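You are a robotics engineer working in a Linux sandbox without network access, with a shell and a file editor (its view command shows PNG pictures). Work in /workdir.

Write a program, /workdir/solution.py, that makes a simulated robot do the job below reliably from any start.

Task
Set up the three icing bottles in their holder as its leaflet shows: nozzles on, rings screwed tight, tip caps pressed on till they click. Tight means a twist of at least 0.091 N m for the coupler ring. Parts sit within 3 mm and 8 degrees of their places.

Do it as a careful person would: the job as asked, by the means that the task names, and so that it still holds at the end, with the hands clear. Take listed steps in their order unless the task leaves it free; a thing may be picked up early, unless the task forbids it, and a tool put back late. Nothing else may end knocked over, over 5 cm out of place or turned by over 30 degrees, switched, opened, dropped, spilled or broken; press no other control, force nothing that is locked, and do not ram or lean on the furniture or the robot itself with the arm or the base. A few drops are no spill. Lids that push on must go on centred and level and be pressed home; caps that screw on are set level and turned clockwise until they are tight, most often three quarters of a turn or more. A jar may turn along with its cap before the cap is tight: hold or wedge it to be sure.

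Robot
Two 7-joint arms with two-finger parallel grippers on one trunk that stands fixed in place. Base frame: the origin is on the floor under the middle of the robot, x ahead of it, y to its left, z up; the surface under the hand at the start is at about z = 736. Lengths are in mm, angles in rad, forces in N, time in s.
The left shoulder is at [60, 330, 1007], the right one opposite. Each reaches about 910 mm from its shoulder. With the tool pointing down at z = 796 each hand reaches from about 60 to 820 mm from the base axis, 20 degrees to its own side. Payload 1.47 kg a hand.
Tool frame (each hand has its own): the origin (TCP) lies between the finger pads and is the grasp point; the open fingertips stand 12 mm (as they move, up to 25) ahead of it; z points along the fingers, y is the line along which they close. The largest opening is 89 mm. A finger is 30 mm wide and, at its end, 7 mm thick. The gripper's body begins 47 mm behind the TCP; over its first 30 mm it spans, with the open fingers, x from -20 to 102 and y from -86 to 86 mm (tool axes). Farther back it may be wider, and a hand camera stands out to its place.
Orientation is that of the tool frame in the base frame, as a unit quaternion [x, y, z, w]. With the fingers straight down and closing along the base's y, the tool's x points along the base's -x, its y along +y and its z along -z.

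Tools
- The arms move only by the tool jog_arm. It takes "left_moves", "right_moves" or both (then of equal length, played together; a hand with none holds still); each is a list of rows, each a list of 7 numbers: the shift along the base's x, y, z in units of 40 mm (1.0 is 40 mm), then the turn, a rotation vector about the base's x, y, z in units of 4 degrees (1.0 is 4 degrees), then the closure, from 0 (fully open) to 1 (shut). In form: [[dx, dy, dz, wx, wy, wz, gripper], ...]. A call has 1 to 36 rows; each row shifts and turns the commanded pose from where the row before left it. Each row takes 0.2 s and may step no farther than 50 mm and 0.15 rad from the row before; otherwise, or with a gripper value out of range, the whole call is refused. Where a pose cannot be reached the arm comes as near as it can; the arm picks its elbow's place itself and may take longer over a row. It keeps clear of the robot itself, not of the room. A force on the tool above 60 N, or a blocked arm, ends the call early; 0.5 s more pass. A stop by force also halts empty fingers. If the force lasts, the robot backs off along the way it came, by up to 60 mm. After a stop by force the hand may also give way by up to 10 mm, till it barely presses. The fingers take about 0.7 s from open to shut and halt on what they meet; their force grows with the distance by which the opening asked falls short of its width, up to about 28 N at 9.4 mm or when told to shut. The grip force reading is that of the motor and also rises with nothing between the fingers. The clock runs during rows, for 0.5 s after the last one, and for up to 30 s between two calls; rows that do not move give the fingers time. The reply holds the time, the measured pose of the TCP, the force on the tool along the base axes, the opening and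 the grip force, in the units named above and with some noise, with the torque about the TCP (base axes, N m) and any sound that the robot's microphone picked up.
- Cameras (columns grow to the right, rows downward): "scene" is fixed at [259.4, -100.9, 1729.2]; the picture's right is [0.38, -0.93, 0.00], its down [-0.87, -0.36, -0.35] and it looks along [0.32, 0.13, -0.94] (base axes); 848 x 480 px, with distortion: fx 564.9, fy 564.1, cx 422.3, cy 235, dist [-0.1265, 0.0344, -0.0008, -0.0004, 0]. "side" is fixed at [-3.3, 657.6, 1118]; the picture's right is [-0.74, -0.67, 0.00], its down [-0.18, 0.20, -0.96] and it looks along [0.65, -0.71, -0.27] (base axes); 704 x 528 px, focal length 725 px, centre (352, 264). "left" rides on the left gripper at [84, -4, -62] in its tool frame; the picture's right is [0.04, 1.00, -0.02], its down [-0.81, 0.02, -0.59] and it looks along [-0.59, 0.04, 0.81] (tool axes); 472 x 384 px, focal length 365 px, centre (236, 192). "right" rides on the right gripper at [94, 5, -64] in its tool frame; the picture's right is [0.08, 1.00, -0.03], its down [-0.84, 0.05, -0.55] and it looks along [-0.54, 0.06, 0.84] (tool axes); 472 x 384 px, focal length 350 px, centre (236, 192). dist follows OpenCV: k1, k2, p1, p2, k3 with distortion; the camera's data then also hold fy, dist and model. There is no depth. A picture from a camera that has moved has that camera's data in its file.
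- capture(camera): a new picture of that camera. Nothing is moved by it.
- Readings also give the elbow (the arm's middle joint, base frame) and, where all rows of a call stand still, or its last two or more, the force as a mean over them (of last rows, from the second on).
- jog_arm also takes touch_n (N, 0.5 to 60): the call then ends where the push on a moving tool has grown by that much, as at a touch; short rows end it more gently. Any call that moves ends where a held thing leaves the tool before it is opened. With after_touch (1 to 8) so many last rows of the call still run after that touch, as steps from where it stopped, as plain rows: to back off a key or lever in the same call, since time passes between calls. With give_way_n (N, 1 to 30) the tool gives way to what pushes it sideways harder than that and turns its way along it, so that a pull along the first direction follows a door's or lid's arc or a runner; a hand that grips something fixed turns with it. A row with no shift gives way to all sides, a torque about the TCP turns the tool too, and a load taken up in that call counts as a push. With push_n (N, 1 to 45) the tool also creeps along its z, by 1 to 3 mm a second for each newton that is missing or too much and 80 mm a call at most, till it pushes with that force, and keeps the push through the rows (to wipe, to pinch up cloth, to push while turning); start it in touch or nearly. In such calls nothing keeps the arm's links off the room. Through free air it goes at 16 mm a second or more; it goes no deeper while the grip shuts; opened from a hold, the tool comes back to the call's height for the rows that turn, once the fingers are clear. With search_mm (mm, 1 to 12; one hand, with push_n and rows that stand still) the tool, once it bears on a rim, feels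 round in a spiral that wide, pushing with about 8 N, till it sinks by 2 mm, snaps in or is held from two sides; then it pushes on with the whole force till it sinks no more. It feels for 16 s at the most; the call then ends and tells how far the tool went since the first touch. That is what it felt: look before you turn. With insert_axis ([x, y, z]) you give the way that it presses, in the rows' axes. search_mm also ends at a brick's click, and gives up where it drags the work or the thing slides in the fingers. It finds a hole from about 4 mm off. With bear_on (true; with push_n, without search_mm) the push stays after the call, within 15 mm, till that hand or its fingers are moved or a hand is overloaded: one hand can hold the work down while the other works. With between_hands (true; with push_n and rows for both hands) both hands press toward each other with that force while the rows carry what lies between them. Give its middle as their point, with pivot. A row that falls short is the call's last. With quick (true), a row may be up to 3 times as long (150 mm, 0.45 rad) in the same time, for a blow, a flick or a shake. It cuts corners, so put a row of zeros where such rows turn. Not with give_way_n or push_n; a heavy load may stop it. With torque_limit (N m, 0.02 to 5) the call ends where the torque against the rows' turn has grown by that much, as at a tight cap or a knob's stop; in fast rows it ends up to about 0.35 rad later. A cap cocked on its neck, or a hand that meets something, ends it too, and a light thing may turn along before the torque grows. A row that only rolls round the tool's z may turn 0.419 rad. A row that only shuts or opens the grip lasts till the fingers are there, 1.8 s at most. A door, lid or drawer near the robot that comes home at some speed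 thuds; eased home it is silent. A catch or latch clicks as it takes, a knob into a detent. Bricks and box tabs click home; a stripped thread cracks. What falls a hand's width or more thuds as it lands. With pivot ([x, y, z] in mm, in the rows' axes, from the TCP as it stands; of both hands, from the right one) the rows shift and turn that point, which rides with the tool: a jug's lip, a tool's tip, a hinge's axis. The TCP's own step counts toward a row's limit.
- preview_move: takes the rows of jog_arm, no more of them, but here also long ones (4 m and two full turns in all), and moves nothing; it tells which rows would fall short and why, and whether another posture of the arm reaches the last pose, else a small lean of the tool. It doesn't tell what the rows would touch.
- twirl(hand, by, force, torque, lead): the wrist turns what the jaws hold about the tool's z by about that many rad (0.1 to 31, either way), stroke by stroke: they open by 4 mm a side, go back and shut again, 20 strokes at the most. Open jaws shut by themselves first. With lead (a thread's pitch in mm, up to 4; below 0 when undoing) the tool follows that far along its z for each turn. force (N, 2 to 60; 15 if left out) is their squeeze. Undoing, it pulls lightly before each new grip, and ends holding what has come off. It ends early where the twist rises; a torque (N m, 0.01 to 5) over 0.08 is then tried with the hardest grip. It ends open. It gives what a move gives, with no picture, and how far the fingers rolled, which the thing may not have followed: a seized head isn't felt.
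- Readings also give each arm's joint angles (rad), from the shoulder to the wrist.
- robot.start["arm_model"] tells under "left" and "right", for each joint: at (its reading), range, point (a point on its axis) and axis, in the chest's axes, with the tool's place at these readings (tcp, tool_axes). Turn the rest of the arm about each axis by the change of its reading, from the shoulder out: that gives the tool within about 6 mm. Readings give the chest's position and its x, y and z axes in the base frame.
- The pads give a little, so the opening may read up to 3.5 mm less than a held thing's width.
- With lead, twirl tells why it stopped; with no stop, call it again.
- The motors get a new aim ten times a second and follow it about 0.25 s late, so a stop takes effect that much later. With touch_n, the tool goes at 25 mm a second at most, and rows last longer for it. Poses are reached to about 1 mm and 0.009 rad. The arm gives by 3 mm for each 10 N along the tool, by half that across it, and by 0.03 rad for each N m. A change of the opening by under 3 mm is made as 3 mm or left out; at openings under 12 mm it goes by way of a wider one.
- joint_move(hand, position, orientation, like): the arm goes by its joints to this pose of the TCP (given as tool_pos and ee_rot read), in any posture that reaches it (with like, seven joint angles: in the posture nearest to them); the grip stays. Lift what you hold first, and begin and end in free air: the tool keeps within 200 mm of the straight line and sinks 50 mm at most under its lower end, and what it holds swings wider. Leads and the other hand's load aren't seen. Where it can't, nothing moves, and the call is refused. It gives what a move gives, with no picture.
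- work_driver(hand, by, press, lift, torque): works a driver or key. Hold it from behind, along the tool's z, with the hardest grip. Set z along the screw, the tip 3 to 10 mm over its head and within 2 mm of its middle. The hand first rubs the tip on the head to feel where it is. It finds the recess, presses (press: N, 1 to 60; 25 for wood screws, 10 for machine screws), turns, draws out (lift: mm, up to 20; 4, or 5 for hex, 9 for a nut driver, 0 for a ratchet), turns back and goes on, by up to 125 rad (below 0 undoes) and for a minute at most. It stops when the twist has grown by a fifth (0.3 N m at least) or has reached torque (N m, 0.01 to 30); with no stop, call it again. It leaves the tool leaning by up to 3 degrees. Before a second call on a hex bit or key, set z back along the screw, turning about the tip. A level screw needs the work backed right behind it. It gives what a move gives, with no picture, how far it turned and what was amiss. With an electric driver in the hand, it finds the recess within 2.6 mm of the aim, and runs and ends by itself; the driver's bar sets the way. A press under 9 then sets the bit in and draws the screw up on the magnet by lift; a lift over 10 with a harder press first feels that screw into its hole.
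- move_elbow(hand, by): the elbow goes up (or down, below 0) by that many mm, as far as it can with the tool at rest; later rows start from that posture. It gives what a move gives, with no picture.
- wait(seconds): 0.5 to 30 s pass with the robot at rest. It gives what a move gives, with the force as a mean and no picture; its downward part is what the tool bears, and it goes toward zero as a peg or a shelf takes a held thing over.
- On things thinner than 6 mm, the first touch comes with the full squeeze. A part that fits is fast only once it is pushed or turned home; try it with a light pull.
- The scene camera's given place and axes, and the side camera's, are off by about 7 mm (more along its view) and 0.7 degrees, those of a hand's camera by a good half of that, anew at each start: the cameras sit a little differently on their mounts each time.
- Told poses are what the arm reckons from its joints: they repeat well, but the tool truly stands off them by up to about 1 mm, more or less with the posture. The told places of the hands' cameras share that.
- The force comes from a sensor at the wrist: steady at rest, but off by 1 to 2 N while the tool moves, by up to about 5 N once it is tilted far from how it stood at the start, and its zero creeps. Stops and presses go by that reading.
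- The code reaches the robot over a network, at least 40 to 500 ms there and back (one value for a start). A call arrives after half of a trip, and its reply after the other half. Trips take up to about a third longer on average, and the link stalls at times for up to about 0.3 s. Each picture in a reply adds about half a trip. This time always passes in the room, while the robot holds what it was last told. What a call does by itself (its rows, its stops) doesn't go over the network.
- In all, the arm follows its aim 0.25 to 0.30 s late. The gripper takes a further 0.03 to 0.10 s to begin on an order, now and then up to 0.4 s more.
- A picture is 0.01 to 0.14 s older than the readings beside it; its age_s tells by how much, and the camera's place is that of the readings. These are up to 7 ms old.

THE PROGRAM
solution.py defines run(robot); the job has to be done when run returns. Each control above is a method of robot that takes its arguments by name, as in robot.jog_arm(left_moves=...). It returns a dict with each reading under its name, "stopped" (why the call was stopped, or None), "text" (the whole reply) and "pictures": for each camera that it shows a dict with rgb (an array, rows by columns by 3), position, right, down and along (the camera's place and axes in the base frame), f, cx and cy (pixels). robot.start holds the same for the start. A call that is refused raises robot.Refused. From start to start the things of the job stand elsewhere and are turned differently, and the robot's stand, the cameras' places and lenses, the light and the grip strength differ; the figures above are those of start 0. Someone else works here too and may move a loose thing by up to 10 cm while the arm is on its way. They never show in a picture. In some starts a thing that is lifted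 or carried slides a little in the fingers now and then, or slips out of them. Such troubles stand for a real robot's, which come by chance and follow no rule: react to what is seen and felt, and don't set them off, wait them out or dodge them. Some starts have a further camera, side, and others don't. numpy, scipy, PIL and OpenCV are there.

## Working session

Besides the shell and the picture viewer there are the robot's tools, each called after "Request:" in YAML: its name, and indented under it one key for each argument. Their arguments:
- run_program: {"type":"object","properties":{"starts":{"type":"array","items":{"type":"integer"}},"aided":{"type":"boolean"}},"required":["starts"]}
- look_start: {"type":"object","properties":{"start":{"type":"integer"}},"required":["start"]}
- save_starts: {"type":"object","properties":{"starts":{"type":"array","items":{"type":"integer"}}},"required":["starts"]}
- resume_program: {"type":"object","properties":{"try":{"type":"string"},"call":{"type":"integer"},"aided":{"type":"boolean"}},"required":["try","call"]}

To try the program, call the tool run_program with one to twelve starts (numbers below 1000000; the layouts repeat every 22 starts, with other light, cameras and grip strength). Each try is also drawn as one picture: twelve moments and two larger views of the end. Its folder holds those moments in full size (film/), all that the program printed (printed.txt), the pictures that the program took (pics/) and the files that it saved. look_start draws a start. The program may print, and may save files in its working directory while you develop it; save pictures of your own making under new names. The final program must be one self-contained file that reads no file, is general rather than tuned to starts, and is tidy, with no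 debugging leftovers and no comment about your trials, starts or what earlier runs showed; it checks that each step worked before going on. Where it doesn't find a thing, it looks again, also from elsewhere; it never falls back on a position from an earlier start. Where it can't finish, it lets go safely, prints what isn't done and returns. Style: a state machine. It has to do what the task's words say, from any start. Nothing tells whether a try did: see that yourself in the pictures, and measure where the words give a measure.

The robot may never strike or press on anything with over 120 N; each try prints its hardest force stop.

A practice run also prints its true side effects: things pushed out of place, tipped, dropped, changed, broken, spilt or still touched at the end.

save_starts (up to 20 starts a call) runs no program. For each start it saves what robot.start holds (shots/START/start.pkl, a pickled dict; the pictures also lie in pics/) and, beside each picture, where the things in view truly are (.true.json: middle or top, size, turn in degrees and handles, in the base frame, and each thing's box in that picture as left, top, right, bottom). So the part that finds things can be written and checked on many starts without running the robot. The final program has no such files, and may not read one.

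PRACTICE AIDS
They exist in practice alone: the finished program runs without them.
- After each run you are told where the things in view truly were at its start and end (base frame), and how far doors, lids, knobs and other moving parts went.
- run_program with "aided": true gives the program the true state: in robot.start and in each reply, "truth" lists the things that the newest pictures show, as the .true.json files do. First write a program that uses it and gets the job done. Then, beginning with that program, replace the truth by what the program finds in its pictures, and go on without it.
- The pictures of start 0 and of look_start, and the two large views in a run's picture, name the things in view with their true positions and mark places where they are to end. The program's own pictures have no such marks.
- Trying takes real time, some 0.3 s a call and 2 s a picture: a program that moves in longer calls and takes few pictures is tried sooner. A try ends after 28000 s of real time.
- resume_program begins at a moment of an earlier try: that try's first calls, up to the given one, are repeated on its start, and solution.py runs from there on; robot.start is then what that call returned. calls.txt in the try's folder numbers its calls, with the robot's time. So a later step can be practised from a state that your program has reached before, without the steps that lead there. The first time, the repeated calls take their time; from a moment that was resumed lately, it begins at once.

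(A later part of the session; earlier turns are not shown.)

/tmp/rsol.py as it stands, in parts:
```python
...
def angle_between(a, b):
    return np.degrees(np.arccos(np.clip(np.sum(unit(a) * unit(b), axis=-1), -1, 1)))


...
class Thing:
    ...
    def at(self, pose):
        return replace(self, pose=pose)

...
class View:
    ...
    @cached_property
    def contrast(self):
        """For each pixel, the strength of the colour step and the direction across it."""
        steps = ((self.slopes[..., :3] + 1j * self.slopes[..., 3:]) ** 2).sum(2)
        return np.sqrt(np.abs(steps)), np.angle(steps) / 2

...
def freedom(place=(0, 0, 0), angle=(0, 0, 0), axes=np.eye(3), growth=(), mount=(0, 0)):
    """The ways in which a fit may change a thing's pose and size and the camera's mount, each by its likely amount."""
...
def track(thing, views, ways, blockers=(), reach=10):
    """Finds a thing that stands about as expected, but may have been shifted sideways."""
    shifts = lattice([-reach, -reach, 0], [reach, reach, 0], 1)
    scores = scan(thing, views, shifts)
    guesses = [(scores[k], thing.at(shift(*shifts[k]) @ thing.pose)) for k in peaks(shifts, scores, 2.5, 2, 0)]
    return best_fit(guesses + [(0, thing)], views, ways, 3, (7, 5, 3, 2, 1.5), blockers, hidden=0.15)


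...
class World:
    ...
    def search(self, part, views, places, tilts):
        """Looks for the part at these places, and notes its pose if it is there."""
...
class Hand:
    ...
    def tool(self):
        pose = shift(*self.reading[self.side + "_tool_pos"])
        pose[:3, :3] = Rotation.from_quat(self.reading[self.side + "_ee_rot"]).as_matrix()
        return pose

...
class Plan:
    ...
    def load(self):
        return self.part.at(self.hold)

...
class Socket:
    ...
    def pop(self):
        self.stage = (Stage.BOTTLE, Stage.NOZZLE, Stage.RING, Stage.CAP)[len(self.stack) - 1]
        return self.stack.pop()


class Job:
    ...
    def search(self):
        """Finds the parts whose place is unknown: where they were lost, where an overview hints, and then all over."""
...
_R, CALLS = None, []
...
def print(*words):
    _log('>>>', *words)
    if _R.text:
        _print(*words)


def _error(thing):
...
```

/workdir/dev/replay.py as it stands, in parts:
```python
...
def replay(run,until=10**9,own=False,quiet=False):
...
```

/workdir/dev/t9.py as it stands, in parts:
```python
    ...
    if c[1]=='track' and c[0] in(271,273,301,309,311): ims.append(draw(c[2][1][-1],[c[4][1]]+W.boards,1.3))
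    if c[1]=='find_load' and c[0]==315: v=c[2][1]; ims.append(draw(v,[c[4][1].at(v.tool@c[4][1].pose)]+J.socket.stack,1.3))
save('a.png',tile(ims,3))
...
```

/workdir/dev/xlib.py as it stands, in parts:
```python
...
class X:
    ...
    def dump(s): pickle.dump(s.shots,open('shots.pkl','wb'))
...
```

View /workdir/view/a.png

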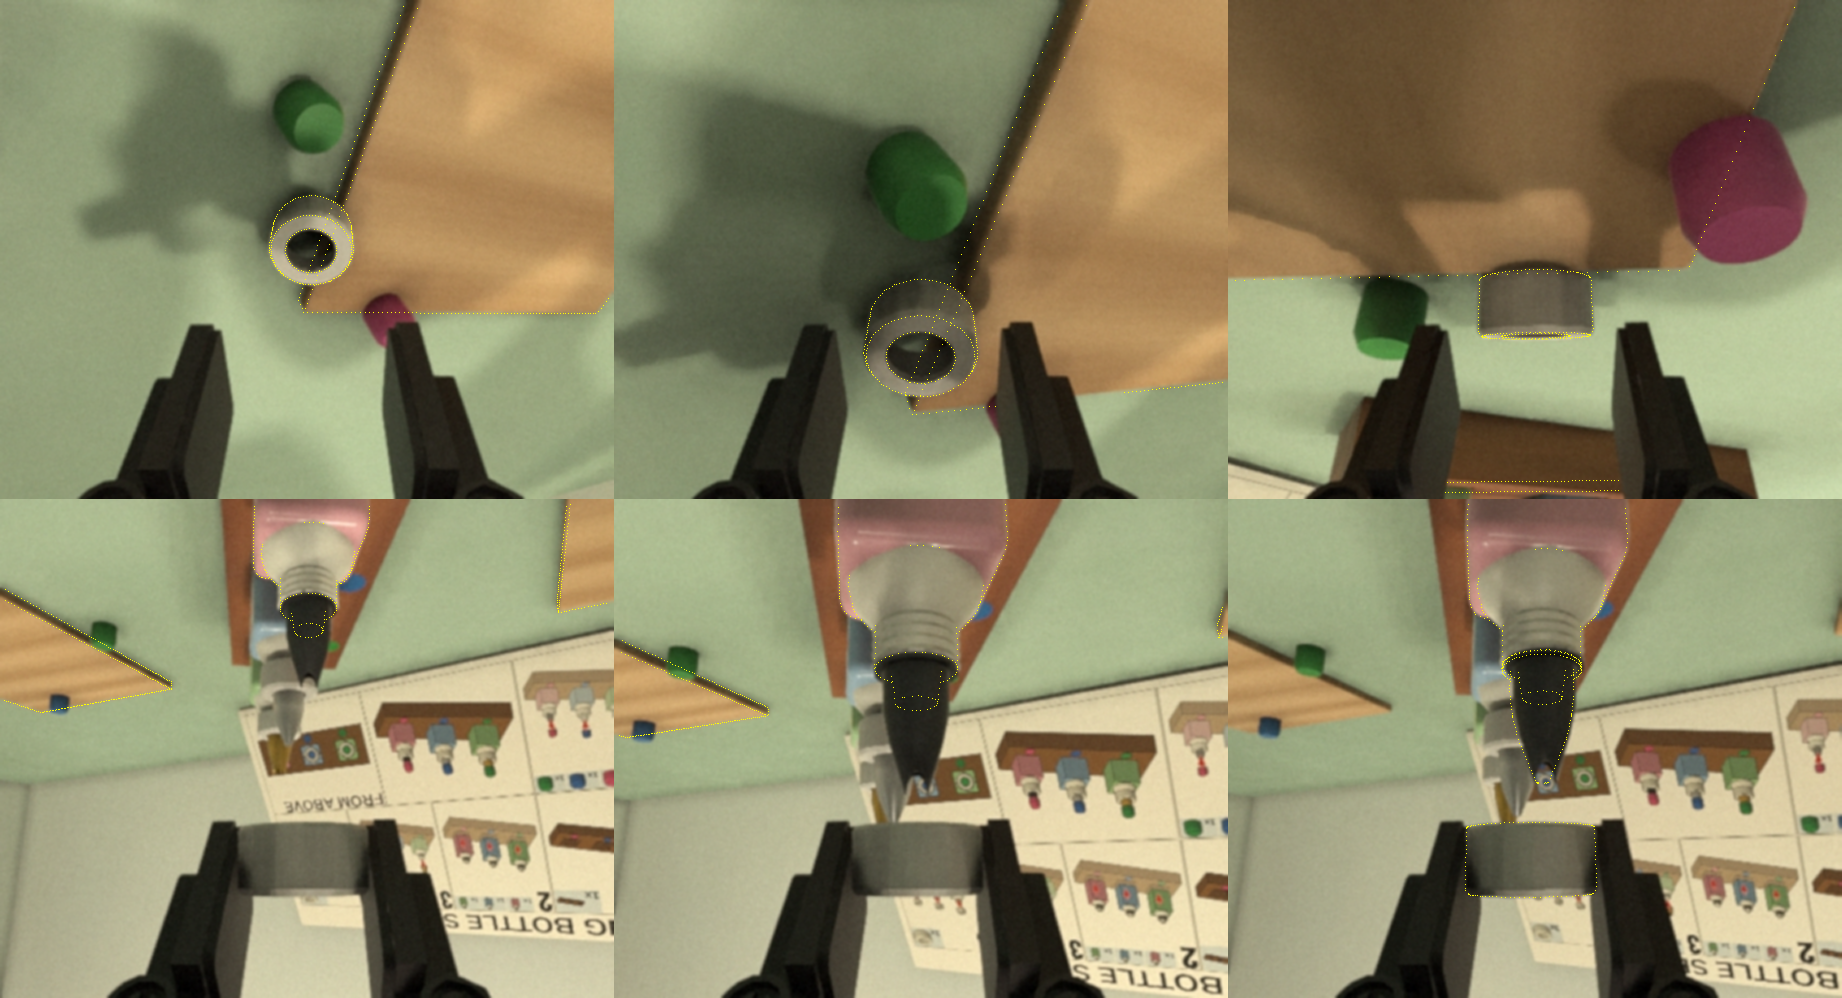

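```bash
cd /workdir/dev && cat > t_rel.py <<'E'
from replay import *; from common import *; import re,gc
def err(m,thing,truth):
    m._R.truth=truth; e=m._error(thing)
    return np.array(list(map(float,re.search(r'\[(.*)\]',e).group(1).split()))) if '[' in e else np.full(3,np.nan)
run=sys.argv[1]
m=replay(run,own=True,quiet=True); C=m.CALLS; out=[]
for i,c in enumerate(C):
    if c[1]=='find_load' and i+1<len(C) and C[i+1][1]=='track' and len(C[i+1][2][1])>1:
        t=C[i+1]; v=c[2][1]; load=c[4][1].at(v.tool@c[4][1].pose); le=err(m,load,c[5]); base,views,_,others=t[2][:4]
        row=[]
        for w in (m.freedom((4,4,0),(0,0,4)),m.freedom((4,4,1.5),(0,0,4)),m.freedom((3,3,1.5),(0,0,4),growth=[[.02,.02,0],[0,0,.01]]),m.freedom((3,3,1.5),(1,1,4),growth=[[.02,.02,0]])):
            f=m.track(base,views,w,others)[1]; f=base.at(f.pose); row.append(le-err(m,f,c[5]))
        print(run,f'{str(load):14s}',int(m.angle_between(v.tool[:3,2],-m.UP)),*row); out.append(row)
        for v in views:
            for key in ('edges','slopes','contrast'): v.__dict__.pop(key,None)
pickle.dump(out,open(f'/tmp/rel_{run}.pkl','wb'))
E
(for r in 009_start0 010_start1 010_start18; do python3 t_rel.py $r; done > /tmp/o1 2>&1 &
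for r in 012_start8 010_start3 010_start26; do python3 t_rel.py $r; done > /tmp/o2 2>&1; wait); cat /tmp/o1 /tmp/o2 | cut -c1-150; python3 -c "
import pickle,glob,numpy as np
A=np.vstack([pickle.load(open(f,'rb')) for f in glob.glob('/tmp/rel_*.pkl')]); d=np.linalg.norm(A[...,:2],axis=2); print(np.nanmedian(d,0),np.nanpercentile(d,90,axis=0),np.nanmedian(A[...,2],0))"
```

```text
Traceback (most recent call last):
  File "/workdir/dev/t_rel.py", line 6, in <module>
    m=replay(run,own=True,quiet=True); C=m.CALLS; out=[]
                                         ^^^^^^^
AttributeError: module 'sol' has no attribute 'CALLS'
bash: line 213:  4615 Killed                     python3 t_rel.py $r
bash: line 213:  4624 Killed                     python3 t_rel.py $r
[663 #329]   track holder 0.73 by [ 0.2 -0.1  0.   0.   0.  -0. ] err [ 0.4 -0.  -0.1] tilt 0/0
[663 #329]   track holder 0.73 by [ 0.2 -0.1  0.1  0.   0.  -0. ] err [ 0.4 -0.1 -0. ] tilt 0/0
[663 #329]   track holder 0.73 by [-0.4  0.4 -0.8  0.   0.   0. ] err [-0.3  0.5 -1. ] tilt 0/0
[663 #329]   track holder 0.73 by [-0.6  0.6 -0.6  0.2  0.1  0. ] err [-0.4  0.5 -0.7] tilt 0/0
012_start8 green bottle   11 [-1.   0.6 -1.5] [-1.   0.7 -1.6] [-0.3  0.1 -0.6] [-0.2  0.1 -0.9]
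[663 #329]   track holder 0.80 by [ 0.  -0.2  0.   0.   0.  -0. ] err [-0.5  0.2 -0.1] tilt 0/0
[663 #329]   track holder 0.79 by [ 0.  -0.2  0.3  0.   0.  -0. ] err [-0.5  0.2  0.1] tilt 0/0
[663 #329]   track holder 0.80 by [ 0.1 -0.2 -0.6  0.   0.   0. ] err [-0.4  0.2 -0.7] tilt 0/0
[663 #329]   track holder 0.81 by [-0.2 -0.4 -0.7 -0.4  0.5  0. ] err [-0.6  0.1 -0.8] tilt 1/0
012_start8 pink bottle    11 [ 0.  -0.1 -1.5] [ 0.  -0.1 -1.7] [-0.1 -0.1 -0.9] [ 0.1  0.  -0.8]
[663 #329]   track holder 0.74 by [ 0.1 -0.1  0.   0.   0.   0. ] err [-0.4  0.2 -0.1] tilt 0/0
[663 #329]   track holder 0.74 by [ 0.1 -0.1  0.2  0.   0.   0. ] err [-0.3  0.2  0. ] tilt 0/0
[663 #329]   track holder 0.74 by [-0.2  0.2 -0.5  0.   0.   0.1] err [-0.6  0.5 -0.7] tilt 0/0
[663 #329]   track holder 0.74 by [-0.2  0.2 -0.6  0.  -0.1  0.1] err [-0.6  0.5 -0.7] tilt 0/0
012_start8 blue bottle    0 [-0.2  1.3 -1.5] [-0.3  1.3 -1.6] [ 0.   1.  -0.9] [ 0.   1.  -0.9]
[663 #329]   track pink bottle 0.74 by [-0.   0.   0.   0.   0.   1.2] err [-0.6  0.3 -0.2] tilt 0/0
[663 #329]   track pink bottle 0.76 by [0.3 0.2 0.6 0.  0.  0.8] err [-0.3  0.4  0.4] tilt 0/0
[663 #329]   track pink bottle 0.76 by [0.4 0.3 0.5 0.  0.  0.8] err [-0.2  0.5  0.6] tilt 0/0
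[663 #329]   track pink bottle 0.78 by [ 0.8  0.7  0.2  0.5 -0.5  0.6] err [-0.2  0.5  0.1] tilt 1/0
012_start8 black nozzle   5 [ 0.5 -1.  -0.9] [ 0.2 -1.1 -1.5] [ 0.1 -1.2 -1.4] [ 0.1 -1.2 -1.2]
[663 #329]   track blue bottle 0.71 by [0.1 0.  0.  0.  0.  1.2] err [-0.5  0.  -0.2] tilt 0/0
[663 #329]   track blue bottle 0.72 by [0.2 0.1 0.3 0.  0.  1.1] err [-0.3  0.1  0.1] tilt 0/0
[663 #329]   track blue bottle 0.71 by [0.3 0.1 0.2 0.  0.  1.1] err [-0.2  0.1  0.3] tilt 0/0
[663 #329]   track blue bottle 0.72 by [ 0.9  0.2 -0.4  0.3 -0.9  0.6] err [-0.5 -0.  -0.6] tilt 1/0
012_start8 silver nozzle  0 [-1.3 -0.6 -1.3] [-1.5 -0.7 -1.6] [-1.6 -0.7 -1.6] [-1.3 -0.6 -0.9]
[663 #329]   track green bottle 0.74 by [0.  0.  0.  0.  0.  1.6] err [-0.3 -0.1 -0.2] tilt 0/0
[663 #329]   track green bottle 0.74 by [0.3 0.1 0.5 0.  0.  1.4] err [-0.1  0.   0.3] tilt 0/0
[663 #329]   track green bottle 0.74 by [ 0.   0.  -0.1  0.   0.   1.4] err [-0.3 -0.1 -0.1] tilt 0/0
[663 #329]   track green bottle 0.74 by [ 0.9  0.4 -0.2  0.4 -0.9  1. ] err [-0.2 -0.  -0.3] tilt 1/0
012_start8 gold nozzle    0 [-1.6 -0.2 -1.2] [-1.8 -0.3 -1.7] [-1.6 -0.2 -1.1] [-1.7 -0.3 -1.1]
[663 #329]   track green bottle 0.71 by [0. 0. 0. 0. 0. 2.] err [-0.1  0.  -0.2] tilt 0/0
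[663 #329]   track green bottle 0.74 by [0.4 0.1 0.8 0.  0.  1.5] err [0.3 0.1 0.6] tilt 0/0
[663 #329]   track green bottle 0.74 by [-0.1  0.  -0.2  0.   0.   1.5] err [-0.2  0.  -0.4] tilt 0/0
[663 #329]   track green bottle 0.76 by [ 0.4  0.5 -0.3  0.5 -0.5  1.7] err [-0.2  0.1 -0.4] tilt 1/0
012_start8 white ring     0 [-0.9 -0.2 -0.6] [-1.3 -0.3 -1.4] [-0.8 -0.2 -0.4] [-0.8 -0.3 -0.4]
[663 #329]   track blue bottle 0.67 by [-0.  -0.3  0.   0.   0.   0.5] err [-0.3 -0.1 -0.2] tilt 0/0
[663 #329]   track blue bottle 0.68 by [ 0.1 -0.2  0.2  0.   0.   0.5] err [-0.2 -0.1  0.1] tilt 0/0
[663 #329]   track blue bottle 0.68 by [-0.1 -0.3 -0.1  0.   0.   0.5] err [-0.5 -0.1 -0.3] tilt 0/0
[663 #329]   track blue bottle 0.69 by [-0.1 -0.2 -0.2  0.  -0.   0.5] err [-0.4 -0.1 -0.3] tilt 0/0
012_start8 white ring     0 [-1.1 -0.7 -1.2] [-1.2 -0.7 -1.5] [-0.9 -0.7 -1.1] [-1.  -0.7 -1.1]
[663 #329]   track pink bottle 0.58 by [-0.1  0.1  0.   0.   0.  -1.7] err [ 1.6 -1.3 -0.2] tilt 0/0
[663 #329]   track pink bottle 0.64 by [-1.3  1.   0.9  0.   0.  -0.7] err [ 0.4 -0.4  0.7] tilt 0/0
[663 #329]   track pink bottle 0.65 by [-0.9  0.7  0.3  0.   0.  -0.3] err [ 0.8 -0.7  0.3] tilt 0/0
[663 #329]   track pink bottle 0.67 by [-1.   0.8  0.3  0.2  0.3 -0.1] err [ 0.9 -0.8  0.2] tilt 0/0
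012_start8 white ring     45 [-0.6  0.8  0. ] [ 0.6 -0.1 -0.9] [ 0.2  0.2 -0.4] [ 0.1  0.3 -0.4]
[641 #380]   track holder 0.45 by [0.1 0.  0.  0.  0.  0. ] err [ 0.3 -0.3 -0.9] tilt 0/0
[641 #380]   track holder 0.45 by [0.1 0.1 0.1 0.  0.  0. ] err [ 0.3 -0.3 -0.8] tilt 0/0
[641 #380]   track holder 0.45 by [-0.5 -0.1 -0.4  0.   0.   0. ] err [-0.2 -0.5 -1.3] tilt 0/0
[641 #380]   track holder 0.45 by [-0.4 -0.1 -0.4  0.1 -0.  -0. ] err [-0.2 -0.5 -1.4] tilt 0/0
010_start3 green bottle   0 [-0.9  0.2 -0.7] [-0.9  0.2 -0.8] [-0.4  0.4 -0.3] [-0.4  0.4 -0.2]
[641 #380]   track holder 0.45 by [ 0. -0.  0.  0.  0. -0.] err [ 0.4 -0.2 -0.9] tilt 0/0
[641 #380]   track holder 0.45 by [ 0.1  0.   0.3  0.   0.  -0. ] err [ 0.5 -0.1 -0.6] tilt 0/0
[641 #380]   track holder 0.45 by [ 0.2  0.1  0.3  0.   0.  -0. ] err [ 0.6 -0.1 -0.5] tilt 0/0
[641 #380]   track holder 0.45 by [ 0.3  0.   0.3 -0.  -0.1  0. ] err [ 0.6 -0.1 -0.6] tilt 0/0
010_start3 green bottle   0 [-1.   0.1  0. ] [-1.1  0.  -0.3] [-1.2  0.  -0.3] [-1.2  0.  -0.3]
[641 #380]   track holder 0.53 by [0.2 0.1 0.  0.  0.  0. ] err [ 0.5  0.5 -0.9] tilt 0/0
[641 #380]   track holder 0.53 by [ 0.3  0.1  0.1  0.   0.  -0. ] err [ 0.5  0.5 -0.8] tilt 0/0
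[641 #380]   track holder 0.53 by [ 0.4  0.2  0.2  0.   0.  -0. ] err [ 0.6  0.6 -0.8] tilt 0/0
[641 #380]   track holder 0.54 by [-0.1 -0.   0.3  0.3  0.3  0. ] err [ 0.3  0.3 -0.6] tilt 0/0
010_start3 blue bottle    0 [-0.1  1.1 -1.1] [-0.1  1.1 -1.2] [-0.2  1.  -1.3] [ 0.1  1.3 -1.4]
[641 #380]   track holder 0.39 by [0.1 0.1 0.  0.  0.  0. ] err [ 0.4 -0.2 -0.9] tilt 0/0
[641 #380]   track holder 0.40 by [0.2 0.1 0.2 0.  0.  0. ] err [ 0.5 -0.1 -0.7] tilt 0/0
[641 #380]   track holder 0.40 by [-0.4 -0.1 -0.7  0.   0.  -0. ] err [-0.1 -0.4 -1.7] tilt 0/0
[641 #380]   track holder 0.40 by [-0.4  0.  -0.8  0.3  0.  -0. ] err [-0.1 -0.3 -1.8] tilt 0/0
010_start3 pink bottle    0 [-0.4  0.5  0.6] [-0.5  0.4  0.4] [0.1 0.7 1.4] [0.1 0.6 1.5]
[641 #380]   track green bottle 0.56 by [-0.   0.1  0.   0.   0.   1.6] err [-0.9 -0.1 -1. ] tilt 0/0
[641 #380]   track green bottle 0.69 by [0.6 0.5 2.1 0.  0.  0.5] err [-0.3  0.4  1.1] tilt 0/0
[641 #380]   track green bottle 0.70 by [0.2 0.3 0.8 0.  0.  0.4] err [-0.7  0.1 -0. ] tilt 0/0
[641 #380]   track green bottle 0.69 by [ 0.6  0.3  0.5  0.1 -0.6  0.3] err [-0.8  0.1 -0.5] tilt 1/0
010_start3 black nozzle   11 [ 0.2 -0.7 -0.5] [-0.4 -1.2 -2.6] [ 0.  -0.9 -1.2] [ 0.1 -0.9 -1. ]
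[641 #380]   track blue bottle 0.60 by [-0.1 -0.   0.   0.   0.  -1.9] err [-0.4 -0.5 -1. ] tilt 0/0
[641 #380]   track blue bottle 0.62 by [ 0.4  0.4  1.   0.   0.  -1.1] err [ 0.1 -0.1  0. ] tilt 0/0
[641 #380]   track blue bottle 0.62 by [ 0.2  0.2  0.4  0.   0.  -0.9] err [-0.1 -0.2 -0.5] tilt 0/0
[641 #380]   track blue bottle 0.62 by [ 0.8  0.5  0.6  0.2 -0.6 -0.8] err [-0.1 -0.1 -0.4] tilt 1/0
010_start3 gold nozzle    0 [-0.1  0.  -0.2] [-0.6 -0.4 -1.2] [-0.4 -0.3 -0.6] [-0.4 -0.4 -0.8]
[641 #380]   track pink bottle 0.56 by [-0.1  0.1  0.   0.   0.  -1.5] err [-0.9 -0.9 -1. ] tilt 0/0
[641 #380]   track pink bottle 0.62 by [ 0.6  0.7  1.2  0.   0.  -0.9] err [-0.2 -0.3  0.2] tilt 0/0
[641 #380]   track pink bottle 0.62 by [ 0.6  0.7  0.8  0.   0.  -0.7] err [-0.2 -0.3  0. ] tilt 0/0
[641 #380]   track pink bottle 0.61 by [ 0.9  0.8  0.4  0.3 -0.6 -0.2] err [-0.5 -0.4 -0.6] tilt 1/0
010_start3 silver nozzle  0 [-1.6 -0.5 -0.6] [-2.3 -1.1 -1.8] [-2.3 -1.1 -1.4] [-2. -1. -1.]
[641 #380]   track blue bottle 0.58 by [ 0.1  0.1  0.   0.   0.  -1.8] err [-0.5 -0.3 -1. ] tilt 0/0
[641 #380]   track blue bottle 0.60 by [ 0.4  0.4  0.8  0.   0.  -1.3] err [-0.1 -0.  -0.2] tilt 0/0
[641 #380]   track blue bottle 0.62 by [ 0.1  0.1  0.   0.   0.  -1. ] err [-0.4 -0.2 -0.9] tilt 0/0
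[641 #380]   track blue bottle 0.61 by [-0.1 -0.1 -0.3 -0.1  0.1 -1.1] err [-0.5 -0.4 -1.4] tilt 0/0
010_start3 white ring     0 [-0.4 -0.3 -0.4] [-0.8 -0.6 -1.2] [-0.5 -0.4 -0.4] [-0.4 -0.2  0. ]
[641 #380]   track pink bottle 0.55 by [ 0.1  0.1  0.   0.   0.  -1.5] err [-0.8 -0.7 -1. ] tilt 0/0
[641 #380]   track pink bottle 0.60 by [ 0.3  0.5  1.3  0.   0.  -0.4] err [-0.6 -0.3  0.3] tilt 0/0
[641 #380]   track pink bottle 0.60 by [-0.2 -0.1  0.1  0.   0.  -0.4] err [-1.1 -0.9 -0.9] tilt 0/0
[641 #380]   track pink bottle 0.60 by [-0.5 -0.7 -0.1 -0.6  0.2 -0.5] err [-1.2 -1.  -1.1] tilt 1/0
010_start3 white ring     0 [-0.3 -0.7  0.1] [-0.5 -1.1 -1.2] [ 0.  -0.5  0. ] [ 0.1 -0.4  0.2]
[641 #380]   track green bottle 0.57 by [ 0.1  0.   0.   0.   0.  -1.4] err [-0.1 -0.3 -1. ] tilt 0/0
[641 #380]   track green bottle 0.61 by [ 0.2  0.2  1.1  0.   0.  -0.8] err [ 0.  -0.1  0. ] tilt 0/0
[641 #380]   track green bottle 0.63 by [-0.2 -0.1 -0.   0.   0.  -0.3] err [-0.4 -0.4 -1.1] tilt 0/0
[641 #380]   track green bottle 0.64 by [-0.5  0.1 -0.1  0.2  0.3 -0. ] err [-0.4 -0.4 -1.1] tilt 0/0
010_start3 white ring     12 [-0.6 -0.4 -0.9] [-0.7 -0.6 -1.9] [-0.3 -0.3 -0.8] [-0.3 -0.3 -0.8]
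[641 #380]   track pink bottle 0.52 by [ 0.2  0.2  0.   0.   0.  -3.5] err [-0.2 -0.5 -1. ] tilt 0/0
[641 #380]   track pink bottle 0.54 by [ 0.4  0.4  0.9  0.   0.  -2.9] err [-0.  -0.3 -0.1] tilt 0/0
[641 #380]   track pink bottle 0.54 by [-0.   0.1 -0.   0.   0.  -2.6] err [-0.5 -0.6 -1. ] tilt 0/0
[641 #380]   track pink bottle 0.54 by [-0.   0.1  0.  -0.   0.  -2.6] err [-0.5 -0.6 -1. ] tilt 0/0
010_start3 pink cap       1 [-1.1 -0.3  0.1] [-1.3 -0.5 -0.8] [-0.8 -0.2  0.1] [-0.8 -0.2  0.1]
[641 #380]   track blue bottle 0.50 by [-0.2  0.2  0.   0.   0.  -3.7] err [-0.3 -1.  -1. ] tilt 0/0
[641 #380]   track blue bottle 0.51 by [ 0.1  0.5  0.9  0.   0.  -3. ] err [-0.  -0.8 -0.1] tilt 0/0
[641 #380]   track blue bottle 0.53 by [-0.5  0.  -0.2  0.   0.  -2.9] err [-0.6 -1.2 -1.3] tilt 0/0
[641 #380]   track blue bottle 0.53 by [-0.5  0.  -0.3 -0.   0.  -2.9] err [-0.6 -1.2 -1.3] tilt 0/0
010_start3 blue cap       0 [-1.4  0.5 -0.5] [-1.7  0.3 -1.4] [-1.1  0.7 -0.2] [-1.1  0.7 -0.2]
[641 #380]   track green bottle 0.53 by [-0.1 -0.   0.   0.   0.  -4.2] err [-0.6 -0.5 -1. ] tilt 0/0
[641 #380]   track green bottle 0.54 by [ 0.   0.2  0.9  0.   0.  -3.7] err [-0.5 -0.4 -0.1] tilt 0/0
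[641 #380]   track green bottle 0.54 by [-0.5 -0.1 -0.1  0.   0.  -3.2] err [-1.  -0.7 -1.2] tilt 0/0
[641 #380]   track green bottle 0.54 by [-0.5 -0.2 -0.1 -0.  -0.  -3.2] err [-1.  -0.7 -1.2] tilt 0/0
010_start3 green cap      11 [-0.5 -0.3 -0.1] [-0.6 -0.4 -1. ] [-0.1 -0.1  0.1] [-0.1 -0.1  0.1]
[408 #293]   track holder 0.44 by [ 0.  -0.1  0.   0.   0.   0. ] err [-0.5 -0.5 -0.8] tilt 0/0
[408 #293]   track holder 0.44 by [ 0.1 -0.1  0.1  0.   0.   0. ] err [-0.5 -0.5 -0.7] tilt 0/0
[408 #293]   track holder 0.44 by [-0.1  0.1 -0.5  0.   0.   0. ] err [-0.7 -0.3 -1.2] tilt 0/0
[408 #293]   track holder 0.44 by [-0.2 -0.1 -0.5 -0.4  0.1  0. ] err [-0.7 -0.4 -1.2] tilt 0/0
010_start26 blue bottle    11 [-0.3  0.4 -0.3] [-0.3  0.4 -0.4] [-0.1  0.2  0.1] [-0.1  0.3  0.1]
[408 #293]   track holder 0.44 by [-0.  -0.1  0.   0.   0.   0. ] err [-0.6 -0.8 -0.8] tilt 0/0
[408 #293]   track holder 0.44 by [-0.  -0.1  0.1  0.   0.   0. ] err [-0.6 -0.9 -0.7] tilt 0/0
[408 #293]   track holder 0.44 by [-0.1  0.  -0.2  0.   0.   0. ] err [-0.7 -0.8 -1. ] tilt 0/0
[408 #293]   track holder 0.45 by [-0.2 -0.1 -0.3 -0.4  0.2  0. ] err [-0.7 -0.8 -1.1] tilt 0/0
010_start26 blue bottle    10 [ 0.   0.7 -0.3] [ 0.   0.8 -0.4] [ 0.1  0.7 -0.1] [0.1 0.7 0. ]
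[408 #293]   track holder 0.44 by [ 0.1 -0.   0.   0.   0.   0. ] err [-0.7 -0.8 -0.8] tilt 0/0
[408 #293]   track holder 0.44 by [ 0.1 -0.  -0.1  0.   0.   0.1] err [-0.7 -0.8 -0.8] tilt 0/0
[408 #293]   track holder 0.44 by [ 0.1 -0.1  0.   0.   0.   0.1] err [-0.6 -0.8 -0.7] tilt 0/0
[408 #293]   track holder 0.45 by [ 0.  -0.1 -0.2 -0.3  0.1  0.1] err [-0.7 -0.8 -0.9] tilt 0/0
010_start26 blue bottle    11 [ 0.3  1.3 -1.1] [ 0.3  1.3 -1.1] [ 0.2  1.3 -1.2] [ 0.3  1.3 -1. ]
[408 #293]   track holder 0.36 by [-0.1 -0.1  0.   0.   0.  -0. ] err [-0.9 -0.6 -0.8] tilt 0/0
[408 #293]   track holder 0.36 by [-0.1 -0.1  0.1  0.   0.  -0.1] err [-0.9 -0.6 -0.7] tilt 0/0
[408 #293]   track holder 0.36 by [-0.1 -0.1 -0.1  0.   0.  -0.1] err [-0.9 -0.6 -0.8] tilt 0/0
[408 #293]   track holder 0.36 by [-0.2 -0.2 -0.1 -0.3  0.3 -0. ] err [-0.9 -0.6 -0.9] tilt 0/0
010_start26 green bottle   0 [ 0.1  1.4 -1.7] [ 0.1  1.4 -1.8] [ 0.1  1.4 -1.7] [ 0.1  1.4 -1.6]
[408 #293]   track holder 0.36 by [-0.  0.  0.  0.  0. -0.] err [-0.2 -1.2 -0.8] tilt 0/0
[408 #293]   track holder 0.36 by [-0.1 -0.   0.3  0.   0.  -0. ] err [-0.2 -1.2 -0.4] tilt 0/0
[408 #293]   track holder 0.36 by [-0.1  0.   0.3  0.   0.  -0. ] err [-0.2 -1.2 -0.5] tilt 0/0
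[408 #293]   track holder 0.37 by [-0.4  0.1  0.8 -0.1  0.5 -0. ] err [-0.4 -1.1 -0. ] tilt 0/0
010_start26 pink bottle    23 [ 0.1  0.9 -1.7] [ 0.1  0.9 -2.1] [ 0.1  0.9 -2. ] [ 0.3  0.8 -2.5]
[408 #293]   track holder 0.37 by [-0.  0.  0.  0.  0. -0.] err [-0.4 -1.1 -0.8] tilt 0/0
[408 #293]   track holder 0.37 by [-0.   0.   0.3  0.   0.  -0. ] err [-0.4 -1.1 -0.5] tilt 0/0
[408 #293]   track holder 0.37 by [-0.2  0.1  0.   0.   0.  -0. ] err [-0.5 -1.  -0.8] tilt 0/0
[408 #293]   track holder 0.38 by [-0.6  0.5  0.6  0.2  0.5 -0.1] err [-0.8 -0.7 -0.2] tilt 1/0
010_start26 pink bottle    24 [ 0.6  1.  -1.4] [ 0.6  1.  -1.7] [ 0.7  0.9 -1.4] [ 1.   0.6 -2. ]
[408 #293]   track holder 0.38 by [0.1 0.  0.  0.  0.  0. ] err [-0.3 -1.1 -0.8] tilt 0/0
[408 #293]   track holder 0.38 by [ 0.1  0.  -0.   0.   0.   0. ] err [-0.3 -1.1 -0.8] tilt 0/0
[408 #293]   track holder 0.37 by [-0.2  0.2 -0.5  0.   0.   0. ] err [-0.7 -0.9 -1.2] tilt 0/0
[408 #293]   track holder 0.38 by [-0.7  0.8 -0.2  0.3  0.4 -0.1] err [-1.  -0.5 -1. ] tilt 1/0
010_start26 pink bottle    24 [ 0.8  0.6 -1.6] [ 0.8  0.6 -1.6] [ 1.2  0.4 -1.2] [ 1.5  0.  -1.4]
[408 #293]   track holder 0.38 by [-0. -0.  0.  0.  0.  0.] err [-0.3 -1.  -0.8] tilt 0/0
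[408 #293]   track holder 0.38 by [-0.  -0.   0.3  0.   0.  -0. ] err [-0.3 -1.  -0.5] tilt 0/0
[408 #293]   track holder 0.38 by [-0.3  0.2 -0.2  0.   0.  -0. ] err [-0.6 -0.8 -0.9] tilt 0/0
[408 #293]   track holder 0.39 by [-0.8  0.5  0.3  0.2  0.5 -0.1] err [-0.9 -0.5 -0.5] tilt 1/0
010_start26 pink bottle    24 [ 0.5  0.7 -1.9] [ 0.5  0.7 -2.2] [ 0.8  0.5 -1.8] [ 1.1  0.2 -2.2]
[408 #293]   track holder 0.37 by [-0.  0.  0.  0.  0. -0.] err [-0.1 -1.1 -0.8] tilt 0/0
[408 #293]   track holder 0.37 by [-0.   0.   0.2  0.   0.  -0. ] err [-0.1 -1.1 -0.6] tilt 0/0
[408 #293]   track holder 0.37 by [-0.2  0.1 -0.1  0.   0.  -0. ] err [-0.3 -0.9 -0.9] tilt 0/0
[408 #293]   track holder 0.38 by [-0.8  0.5  0.3  0.1  0.6 -0. ] err [-0.7 -0.6 -0.5] tilt 1/0
010_start26 pink bottle    24 [ 0.4  1.2 -2.4] [ 0.4  1.2 -2.6] [ 0.6  1.  -2.3] [ 1.   0.7 -2.7]
[408 #293]   track holder 0.38 by [ 0. -0.  0.  0.  0. -0.] err [-0.3 -1.  -0.8] tilt 0/0
[408 #293]   track holder 0.37 by [ 0.  -0.1  0.3  0.   0.  -0. ] err [-0.3 -1.  -0.5] tilt 0/0
[408 #293]   track holder 0.37 by [-0.3  0.2 -0.3  0.   0.  -0. ] err [-0.6 -0.8 -1.1] tilt 0/0
[408 #293]   track holder 0.38 by [-0.9  0.4 -0.1 -0.1  0.7 -0.1] err [-1.  -0.5 -0.9] tilt 1/0
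010_start26 pink bottle    24 [ 0.7  0.7 -1.8] [ 0.7  0.7 -2.1] [ 1.   0.5 -1.5] [ 1.4  0.2 -1.7]
[408 #293]   track holder 0.38 by [ 0.1 -0.   0.   0.   0.   0. ] err [-0.5 -1.1 -0.8] tilt 0/0
[408 #293]   track holder 0.38 by [ 0.1 -0.   0.   0.   0.   0. ] err [-0.5 -1.1 -0.7] tilt 0/0
[408 #293]   track holder 0.38 by [-0.3  0.3 -0.5  0.   0.   0. ] err [-0.9 -0.8 -1.3] tilt 0/0
[408 #293]   track holder 0.38 by [-0.6  0.5 -0.3  0.3  0.3  0. ] err [-1.1 -0.6 -1.1] tilt 0/0
010_start26 pink bottle    24 [ 0.3  0.6 -2.4] [ 0.3  0.6 -2.5] [ 0.7  0.3 -2. ] [ 0.9  0.1 -2.1]
[408 #293]   track holder 0.37 by [0. 0. 0. 0. 0. 0.] err [-0.6 -1.2 -0.8] tilt 0/0
[408 #293]   track holder 0.38 by [0.  0.  0.2 0.  0.  0. ] err [-0.7 -1.2 -0.5] tilt 0/0
[408 #293]   track holder 0.38 by [-0.1  0.1  0.   0.   0.   0. ] err [-0.8 -1.1 -0.7] tilt 0/0
[408 #293]   track holder 0.38 by [-0.5  0.4  0.3  0.1  0.4 -0. ] err [-1.1 -0.8 -0.5] tilt 0/0
010_start26 pink bottle    24 [ 0.1  0.3 -2.3] [ 0.2  0.3 -2.6] [ 0.3  0.2 -2.4] [ 0.6 -0.1 -2.6]
[408 #293]   track holder 0.39 by [ 0.1 -0.   0.   0.   0.   0. ] err [ 0.4 -1.1 -0.8] tilt 0/0
[408 #293]   track holder 0.38 by [ 0.1 -0.   0.2  0.   0.   0. ] err [ 0.4 -1.1 -0.6] tilt 0/0
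[408 #293]   track holder 0.38 by [-0.2  0.2 -0.3  0.   0.   0. ] err [ 0.1 -0.9 -1.1] tilt 0/0
[408 #293]   track holder 0.39 by [-0.6  0.4 -0.1  0.1  0.3  0. ] err [-0.2 -0.7 -0.9] tilt 0/0
010_start26 pink bottle    24 [-0.5  0.6 -1.4] [-0.5  0.6 -1.6] [-0.2  0.4 -1.1] [ 0.1  0.2 -1.3]
[408 #293]   track holder 0.37 by [0.  0.1 0.  0.  0.  0. ] err [ 0.1 -1.1 -0.8] tilt 0/0
[408 #293]   track holder 0.37 by [0.  0.1 0.2 0.  0.  0. ] err [ 0.1 -1.1 -0.6] tilt 0/0
[408 #293]   track holder 0.37 by [-0.   0.1  0.1  0.   0.   0. ] err [ 0.  -1.  -0.7] tilt 0/0
[408 #293]   track holder 0.37 by [-0.4  0.4  0.1  0.2  0.3  0. ] err [-0.2 -0.8 -0.7] tilt 0/0
010_start26 pink bottle    24 [-0.4  1.  -1.9] [-0.4  1.  -2.1] [-0.3  0.9 -2. ] [-0.1  0.7 -2. ]
[408 #293]   track holder 0.38 by [ 0.1  0.   0.   0.   0.  -0. ] err [ 0.1 -0.9 -0.8] tilt 0/0
[408 #293]   track holder 0.38 by [ 0.  -0.   0.2  0.   0.  -0. ] err [ 0.  -0.9 -0.6] tilt 0/0
[408 #293]   track holder 0.38 by [-0.3  0.2 -0.4  0.   0.  -0. ] err [-0.3 -0.6 -1.2] tilt 0/0
[408 #293]   track holder 0.39 by [-0.7  0.6 -0.1  0.2  0.4 -0. ] err [-0.6 -0.4 -0.9] tilt 0/0
010_start26 pink bottle    24 [-0.3  0.1 -1.9] [-0.2  0.1 -2.1] [ 0.1 -0.2 -1.6] [ 0.4 -0.4 -1.8]
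[408 #293]   track holder 0.38 by [ 0.1 -0.   0.   0.   0.  -0. ] err [ 0.2 -0.7 -0.8] tilt 0/0
[408 #293]   track holder 0.38 by [ 0.1 -0.   0.3  0.   0.  -0. ] err [ 0.2 -0.7 -0.5] tilt 0/0
[408 #293]   track holder 0.38 by [-0.4  0.3 -0.5  0.   0.  -0.1] err [-0.3 -0.3 -1.3] tilt 0/0
[408 #293]   track holder 0.39 by [-0.9  0.5 -0.2  0.   0.5 -0.1] err [-0.6 -0.1 -1. ] tilt 0/0
010_start26 pink bottle    24 [-0.4  0.3 -1.7] [-0.4  0.3 -2. ] [ 0.1 -0.1 -1.2] [ 0.4 -0.3 -1.5]
[408 #293]   track holder 0.39 by [ 0. -0.  0.  0.  0.  0.] err [-0.1 -0.7 -0.8] tilt 0/0
[408 #293]   track holder 0.39 by [ 0.  -0.   0.2  0.   0.   0. ] err [-0.1 -0.8 -0.5] tilt 0/0
[408 #293]   track holder 0.38 by [-0.3  0.2 -0.3  0.   0.  -0. ] err [-0.4 -0.5 -1.1] tilt 0/0
[408 #293]   track holder 0.39 by [-0.6  0.4 -0.   0.1  0.4  0. ] err [-0.6 -0.3 -0.8] tilt 0/0
010_start26 pink bottle    25 [-0.4  0.4 -1.8] [-0.4  0.5 -2.1] [-0.1  0.2 -1.5] [ 0.1  0.  -1.8]
[408 #293]   track holder 0.38 by [ 0.  -0.   0.   0.   0.  -0.1] err [ 0.  -0.8 -0.8] tilt 0/0
[408 #293]   track holder 0.38 by [ 0.  -0.   0.4  0.   0.  -0.1] err [ 0.  -0.8 -0.3] tilt 0/0
[408 #293]   track holder 0.38 by [-0.3  0.2 -0.1  0.   0.  -0.1] err [-0.3 -0.6 -0.9] tilt 0/0
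[408 #293]   track holder 0.39 by [-0.8  0.3  0.  -0.1  0.6 -0.1] err [-0.6 -0.5 -0.8] tilt 1/0
010_start26 pink bottle    24 [ 0.1 -0.3 -2. ] [ 0.1 -0.3 -2.5] [ 0.4 -0.5 -1.9] [ 0.7 -0.6 -2. ]
[408 #293]   track holder 0.39 by [ 0.1 -0.1  0.   0.   0.  -0. ] err [ 0.  -0.7 -0.8] tilt 0/0
[408 #293]   track holder 0.38 by [ 0.1 -0.1  0.1  0.   0.  -0. ] err [ 0.  -0.7 -0.6] tilt 0/0
[408 #293]   track holder 0.38 by [-0.4  0.3 -0.7  0.   0.  -0. ] err [-0.5 -0.2 -1.5] tilt 0/0
[408 #293]   track holder 0.38 by [-0.7  0.5 -0.7 -0.   0.3 -0. ] err [-0.7 -0.1 -1.4] tilt 0/0
010_start26 pink bottle    24 [-0.3 -0.1 -1.9] [-0.3 -0.1 -2.1] [ 0.2 -0.6 -1.2] [ 0.4 -0.7 -1.3]
[408 #293]   track holder 0.39 by [0.1 0.  0.  0.  0.  0.1] err [-0.  -1.  -0.8] tilt 0/0
[408 #293]   track holder 0.39 by [ 0.1 -0.   0.   0.   0.   0.1] err [-0.  -1.  -0.7] tilt 0/0
[408 #293]   track holder 0.39 by [-0.3  0.3 -0.4  0.   0.   0. ] err [-0.4 -0.7 -1.2] tilt 0/0
[408 #293]   track holder 0.39 by [-0.5  0.6 -0.4  0.2  0.2  0. ] err [-0.6 -0.4 -1.2] tilt 0/0
010_start26 pink bottle    25 [ 0.2  0.4 -1.9] [ 0.2  0.4 -2. ] [ 0.6  0.1 -1.5] [ 0.8 -0.2 -1.5]
[408 #293]   track holder 0.38 by [-0.  0.  0.  0.  0. -0.] err [-0.  -0.9 -0.8] tilt 0/0
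[408 #293]   track holder 0.38 by [-0.   0.   0.4  0.   0.  -0. ] err [-0.  -0.9 -0.4] tilt 0/0
[408 #293]   track holder 0.38 by [-0.1  0.1  0.2  0.   0.  -0. ] err [-0.1 -0.8 -0.5] tilt 0/0
[408 #293]   track holder 0.39 by [-0.5  0.3  0.5  0.1  0.5 -0. ] err [-0.4 -0.6 -0.3] tilt 0/0
010_start26 pink bottle    24 [ 0.4  0.3 -1.9] [ 0.4  0.3 -2.3] [ 0.5  0.2 -2.2] [ 0.8  0.  -2.4]
[408 #293]   track holder 0.39 by [0.  0.  0.  0.  0.  0.1] err [ 0.1 -1.  -0.8] tilt 0/0
[408 #293]   track holder 0.39 by [0.  0.  0.2 0.  0.  0.1] err [ 0.1 -1.  -0.5] tilt 0/0
[408 #293]   track holder 0.39 by [-0.2  0.2 -0.1  0.   0.   0.1] err [-0.2 -0.8 -0.9] tilt 0/0
[408 #293]   track holder 0.39 by [-0.4  0.4 -0.1  0.2  0.1  0.1] err [-0.3 -0.7 -0.9] tilt 0/0
010_start26 pink bottle    25 [ 0.   0.6 -1.8] [ 0.   0.6 -2.1] [ 0.3  0.4 -1.7] [ 0.4  0.3 -1.7]
[408 #293]   track holder 0.38 by [-0.  0.  0.  0.  0. -0.] err [ 0.1 -0.9 -0.8] tilt 0/0
[408 #293]   track holder 0.38 by [-0.   0.   0.4  0.   0.  -0. ] err [ 0.1 -1.  -0.4] tilt 0/0
[408 #293]   track holder 0.38 by [-0.1  0.1  0.3  0.   0.  -0. ] err [ 0.  -0.9 -0.4] tilt 0/0
[408 #293]   track holder 0.39 by [-0.4  0.3  0.5  0.1  0.3 -0. ] err [-0.2 -0.7 -0.3] tilt 0/0
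010_start26 pink bottle    24 [-0.3  0.1 -1.7] [-0.3  0.2 -2.1] [-0.2  0.1 -2.1] [ 0.  -0.1 -2.2]
[408 #293]   track holder 0.39 by [-0.  0.  0.  0.  0. -0.] err [-0.  -0.8 -0.8] tilt 0/0
[408 #293]   track holder 0.39 by [-0.   0.   0.3  0.   0.  -0. ] err [-0.  -0.8 -0.5] tilt 0/0
[408 #293]   track holder 0.39 by [-0.1  0.1  0.1  0.   0.  -0. ] err [-0.1 -0.7 -0.6] tilt 0/0
[408 #293]   track holder 0.39 by [-0.4  0.3  0.3  0.1  0.3 -0. ] err [-0.3 -0.6 -0.4] tilt 0/0
010_start26 pink bottle    25 [-0.2  1.  -1.9] [-0.2  1.  -2.2] [-0.1  0.9 -2.1] [ 0.1  0.8 -2.3]
[408 #293]   track holder 0.39 by [ 0.   0.1  0.   0.   0.  -0. ] err [-0.2 -0.8 -0.8] tilt 0/0
[408 #293]   track holder 0.39 by [-0.   0.   0.3  0.   0.  -0. ] err [-0.2 -0.8 -0.4] tilt 0/0
[408 #293]   track holder 0.39 by [-0.2  0.2  0.   0.   0.  -0. ] err [-0.4 -0.7 -0.7] tilt 0/0
[408 #293]   track holder 0.39 by [-0.7  0.4  0.3  0.1  0.5 -0. ] err [-0.7 -0.5 -0.5] tilt 0/0
010_start26 pink bottle    25 [-0.1  0.6 -2. ] [-0.1  0.6 -2.4] [ 0.1  0.5 -2.1] [ 0.4  0.3 -2.3]
[408 #293]   track holder 0.39 by [-0.  0.  0.  0.  0.  0.] err [-0.3 -0.7 -0.8] tilt 0/0
[408 #293]   track holder 0.39 by [-0.1  0.   0.3  0.   0.  -0. ] err [-0.3 -0.7 -0.5] tilt 0/0
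[408 #293]   track holder 0.39 by [-0.   0.   0.3  0.   0.  -0. ] err [-0.3 -0.7 -0.5] tilt 0/0
[408 #293]   track holder 0.39 by [-0.4  0.3  0.5  0.1  0.4 -0. ] err [-0.6 -0.5 -0.3] tilt 0/0
010_start26 pink bottle    25 [ 0.4  0.  -1.9] [ 0.4  0.  -2.2] [ 0.4  0.  -2.2] [ 0.7 -0.2 -2.4]
[408 #293]   track holder 0.39 by [ 0.1 -0.1  0.   0.   0.  -0. ] err [-0.1 -0.8 -0.8] tilt 0/0
[408 #293]   track holder 0.39 by [ 0.1 -0.1  0.2  0.   0.  -0. ] err [-0.1 -0.8 -0.6] tilt 0/0
[408 #293]   track holder 0.39 by [-0.4  0.4 -0.7  0.   0.  -0. ] err [-0.7 -0.3 -1.5] tilt 0/0
[408 #293]   track holder 0.39 by [-0.6  0.5 -0.7  0.1  0.2 -0. ] err [-0.8 -0.2 -1.4] tilt 0/0
010_start26 pink bottle    25 [ 0.4  0.6 -1.7] [ 0.4  0.6 -1.9] [ 1.   0.1 -1. ] [ 1.1  0.  -1.1]
[408 #293]   track holder 0.39 by [ 0.1 -0.   0.   0.   0.  -0. ] err [-0.1 -0.7 -0.8] tilt 0/0
[408 #293]   track holder 0.39 by [ 0.1 -0.   0.2  0.   0.  -0. ] err [-0.1 -0.7 -0.6] tilt 0/0
[408 #293]   track holder 0.39 by [-0.3  0.3 -0.4  0.   0.  -0. ] err [-0.5 -0.4 -1.2] tilt 0/0
[408 #293]   track holder 0.39 by [-0.6  0.4 -0.3  0.   0.3 -0. ] err [-0.7 -0.2 -1.1] tilt 0/0
010_start26 pink bottle    25 [ 0.5  0.2 -2.5] [ 0.5  0.2 -2.7] [ 0.9 -0.1 -2.1] [ 1.1 -0.3 -2.2]
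[408 #293]   track holder 0.39 by [ 0.1 -0.   0.   0.   0.   0. ] err [-0.2 -1.  -0.8] tilt 0/0
[408 #293]   track holder 0.39 by [ 0.1 -0.   0.2  0.   0.   0. ] err [-0.2 -1.  -0.6] tilt 0/0
[408 #293]   track holder 0.39 by [-0.3  0.3 -0.3  0.   0.  -0. ] err [-0.6 -0.7 -1.1] tilt 0/0
[408 #293]   track holder 0.39 by [-0.6  0.4 -0.2  0.1  0.2  0. ] err [-0.8 -0.6 -1. ] tilt 0/0
010_start26 pink bottle    25 [ 0.5  0.6 -2.3] [ 0.5  0.6 -2.5] [ 0.9  0.3 -2. ] [ 1.1  0.2 -2.1]
[408 #293]   track holder 0.39 by [ 0.  0.  0.  0.  0. -0.] err [ 0.1 -1.1 -0.8] tilt 0/0
[408 #293]   track holder 0.39 by [ 0.  -0.   0.3  0.   0.  -0. ] err [ 0.1 -1.1 -0.5] tilt 0/0
[408 #293]   track holder 0.39 by [-0.2  0.2 -0.1  0.   0.  -0. ] err [-0.1 -0.9 -0.9] tilt 0/0
[408 #293]   track holder 0.40 by [-0.6  0.4 -0.   0.1  0.3 -0. ] err [-0.3 -0.7 -0.8] tilt 0/0
010_start26 pink bottle    25 [-0.5  0.7 -2.2] [-0.5  0.7 -2.5] [-0.3  0.5 -2.1] [-0.1  0.3 -2.2]
[408 #293]   track holder 0.39 by [ 0.2 -0.2  0.   0.   0.   0. ] err [ 0.1 -0.  -0.8] tilt 0/0
[408 #293]   track holder 0.39 by [ 0.2 -0.2  0.2  0.   0.   0. ] err [ 0.1 -0.  -0.6] tilt 0/0
[408 #293]   track holder 0.39 by [-0.5  0.4 -0.9  0.   0.   0. ] err [-0.6  0.5 -1.6] tilt 0/0
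[408 #293]   track holder 0.39 by [-0.5  0.4 -0.9 -0.   0.1  0. ] err [-0.6  0.5 -1.6] tilt 0/0
010_start26 pink bottle    25 [-0.3  0.1 -1.7] [-0.3  0.1 -1.9] [ 0.4 -0.4 -0.9] [ 0.4 -0.4 -0.9]
[408 #293]   track holder 0.39 by [0. 0. 0. 0. 0. 0.] err [ 0.1 -0.1 -0.8] tilt 0/0
[408 #293]   track holder 0.39 by [0.  0.  0.2 0.  0.  0. ] err [ 0.1 -0.1 -0.6] tilt 0/0
[408 #293]   track holder 0.39 by [-0.2  0.2 -0.1  0.   0.   0. ] err [-0.1  0.1 -0.9] tilt 0/0
[408 #293]   track holder 0.39 by [-0.4  0.4 -0.1  0.1  0.2  0. ] err [-0.3  0.2 -0.9] tilt 0/0
010_start26 pink bottle    25 [ 0.2 -0.3 -2.1] [ 0.2 -0.3 -2.3] [ 0.4 -0.5 -2. ] [ 0.6 -0.6 -2. ]
[0.77130114 0.86023253 0.70710678 0.81542345] [1.32850488 1.3917605  1.29216166 1.38274674] [-1.55 -1.85 -1.25 -1.3 ]
```

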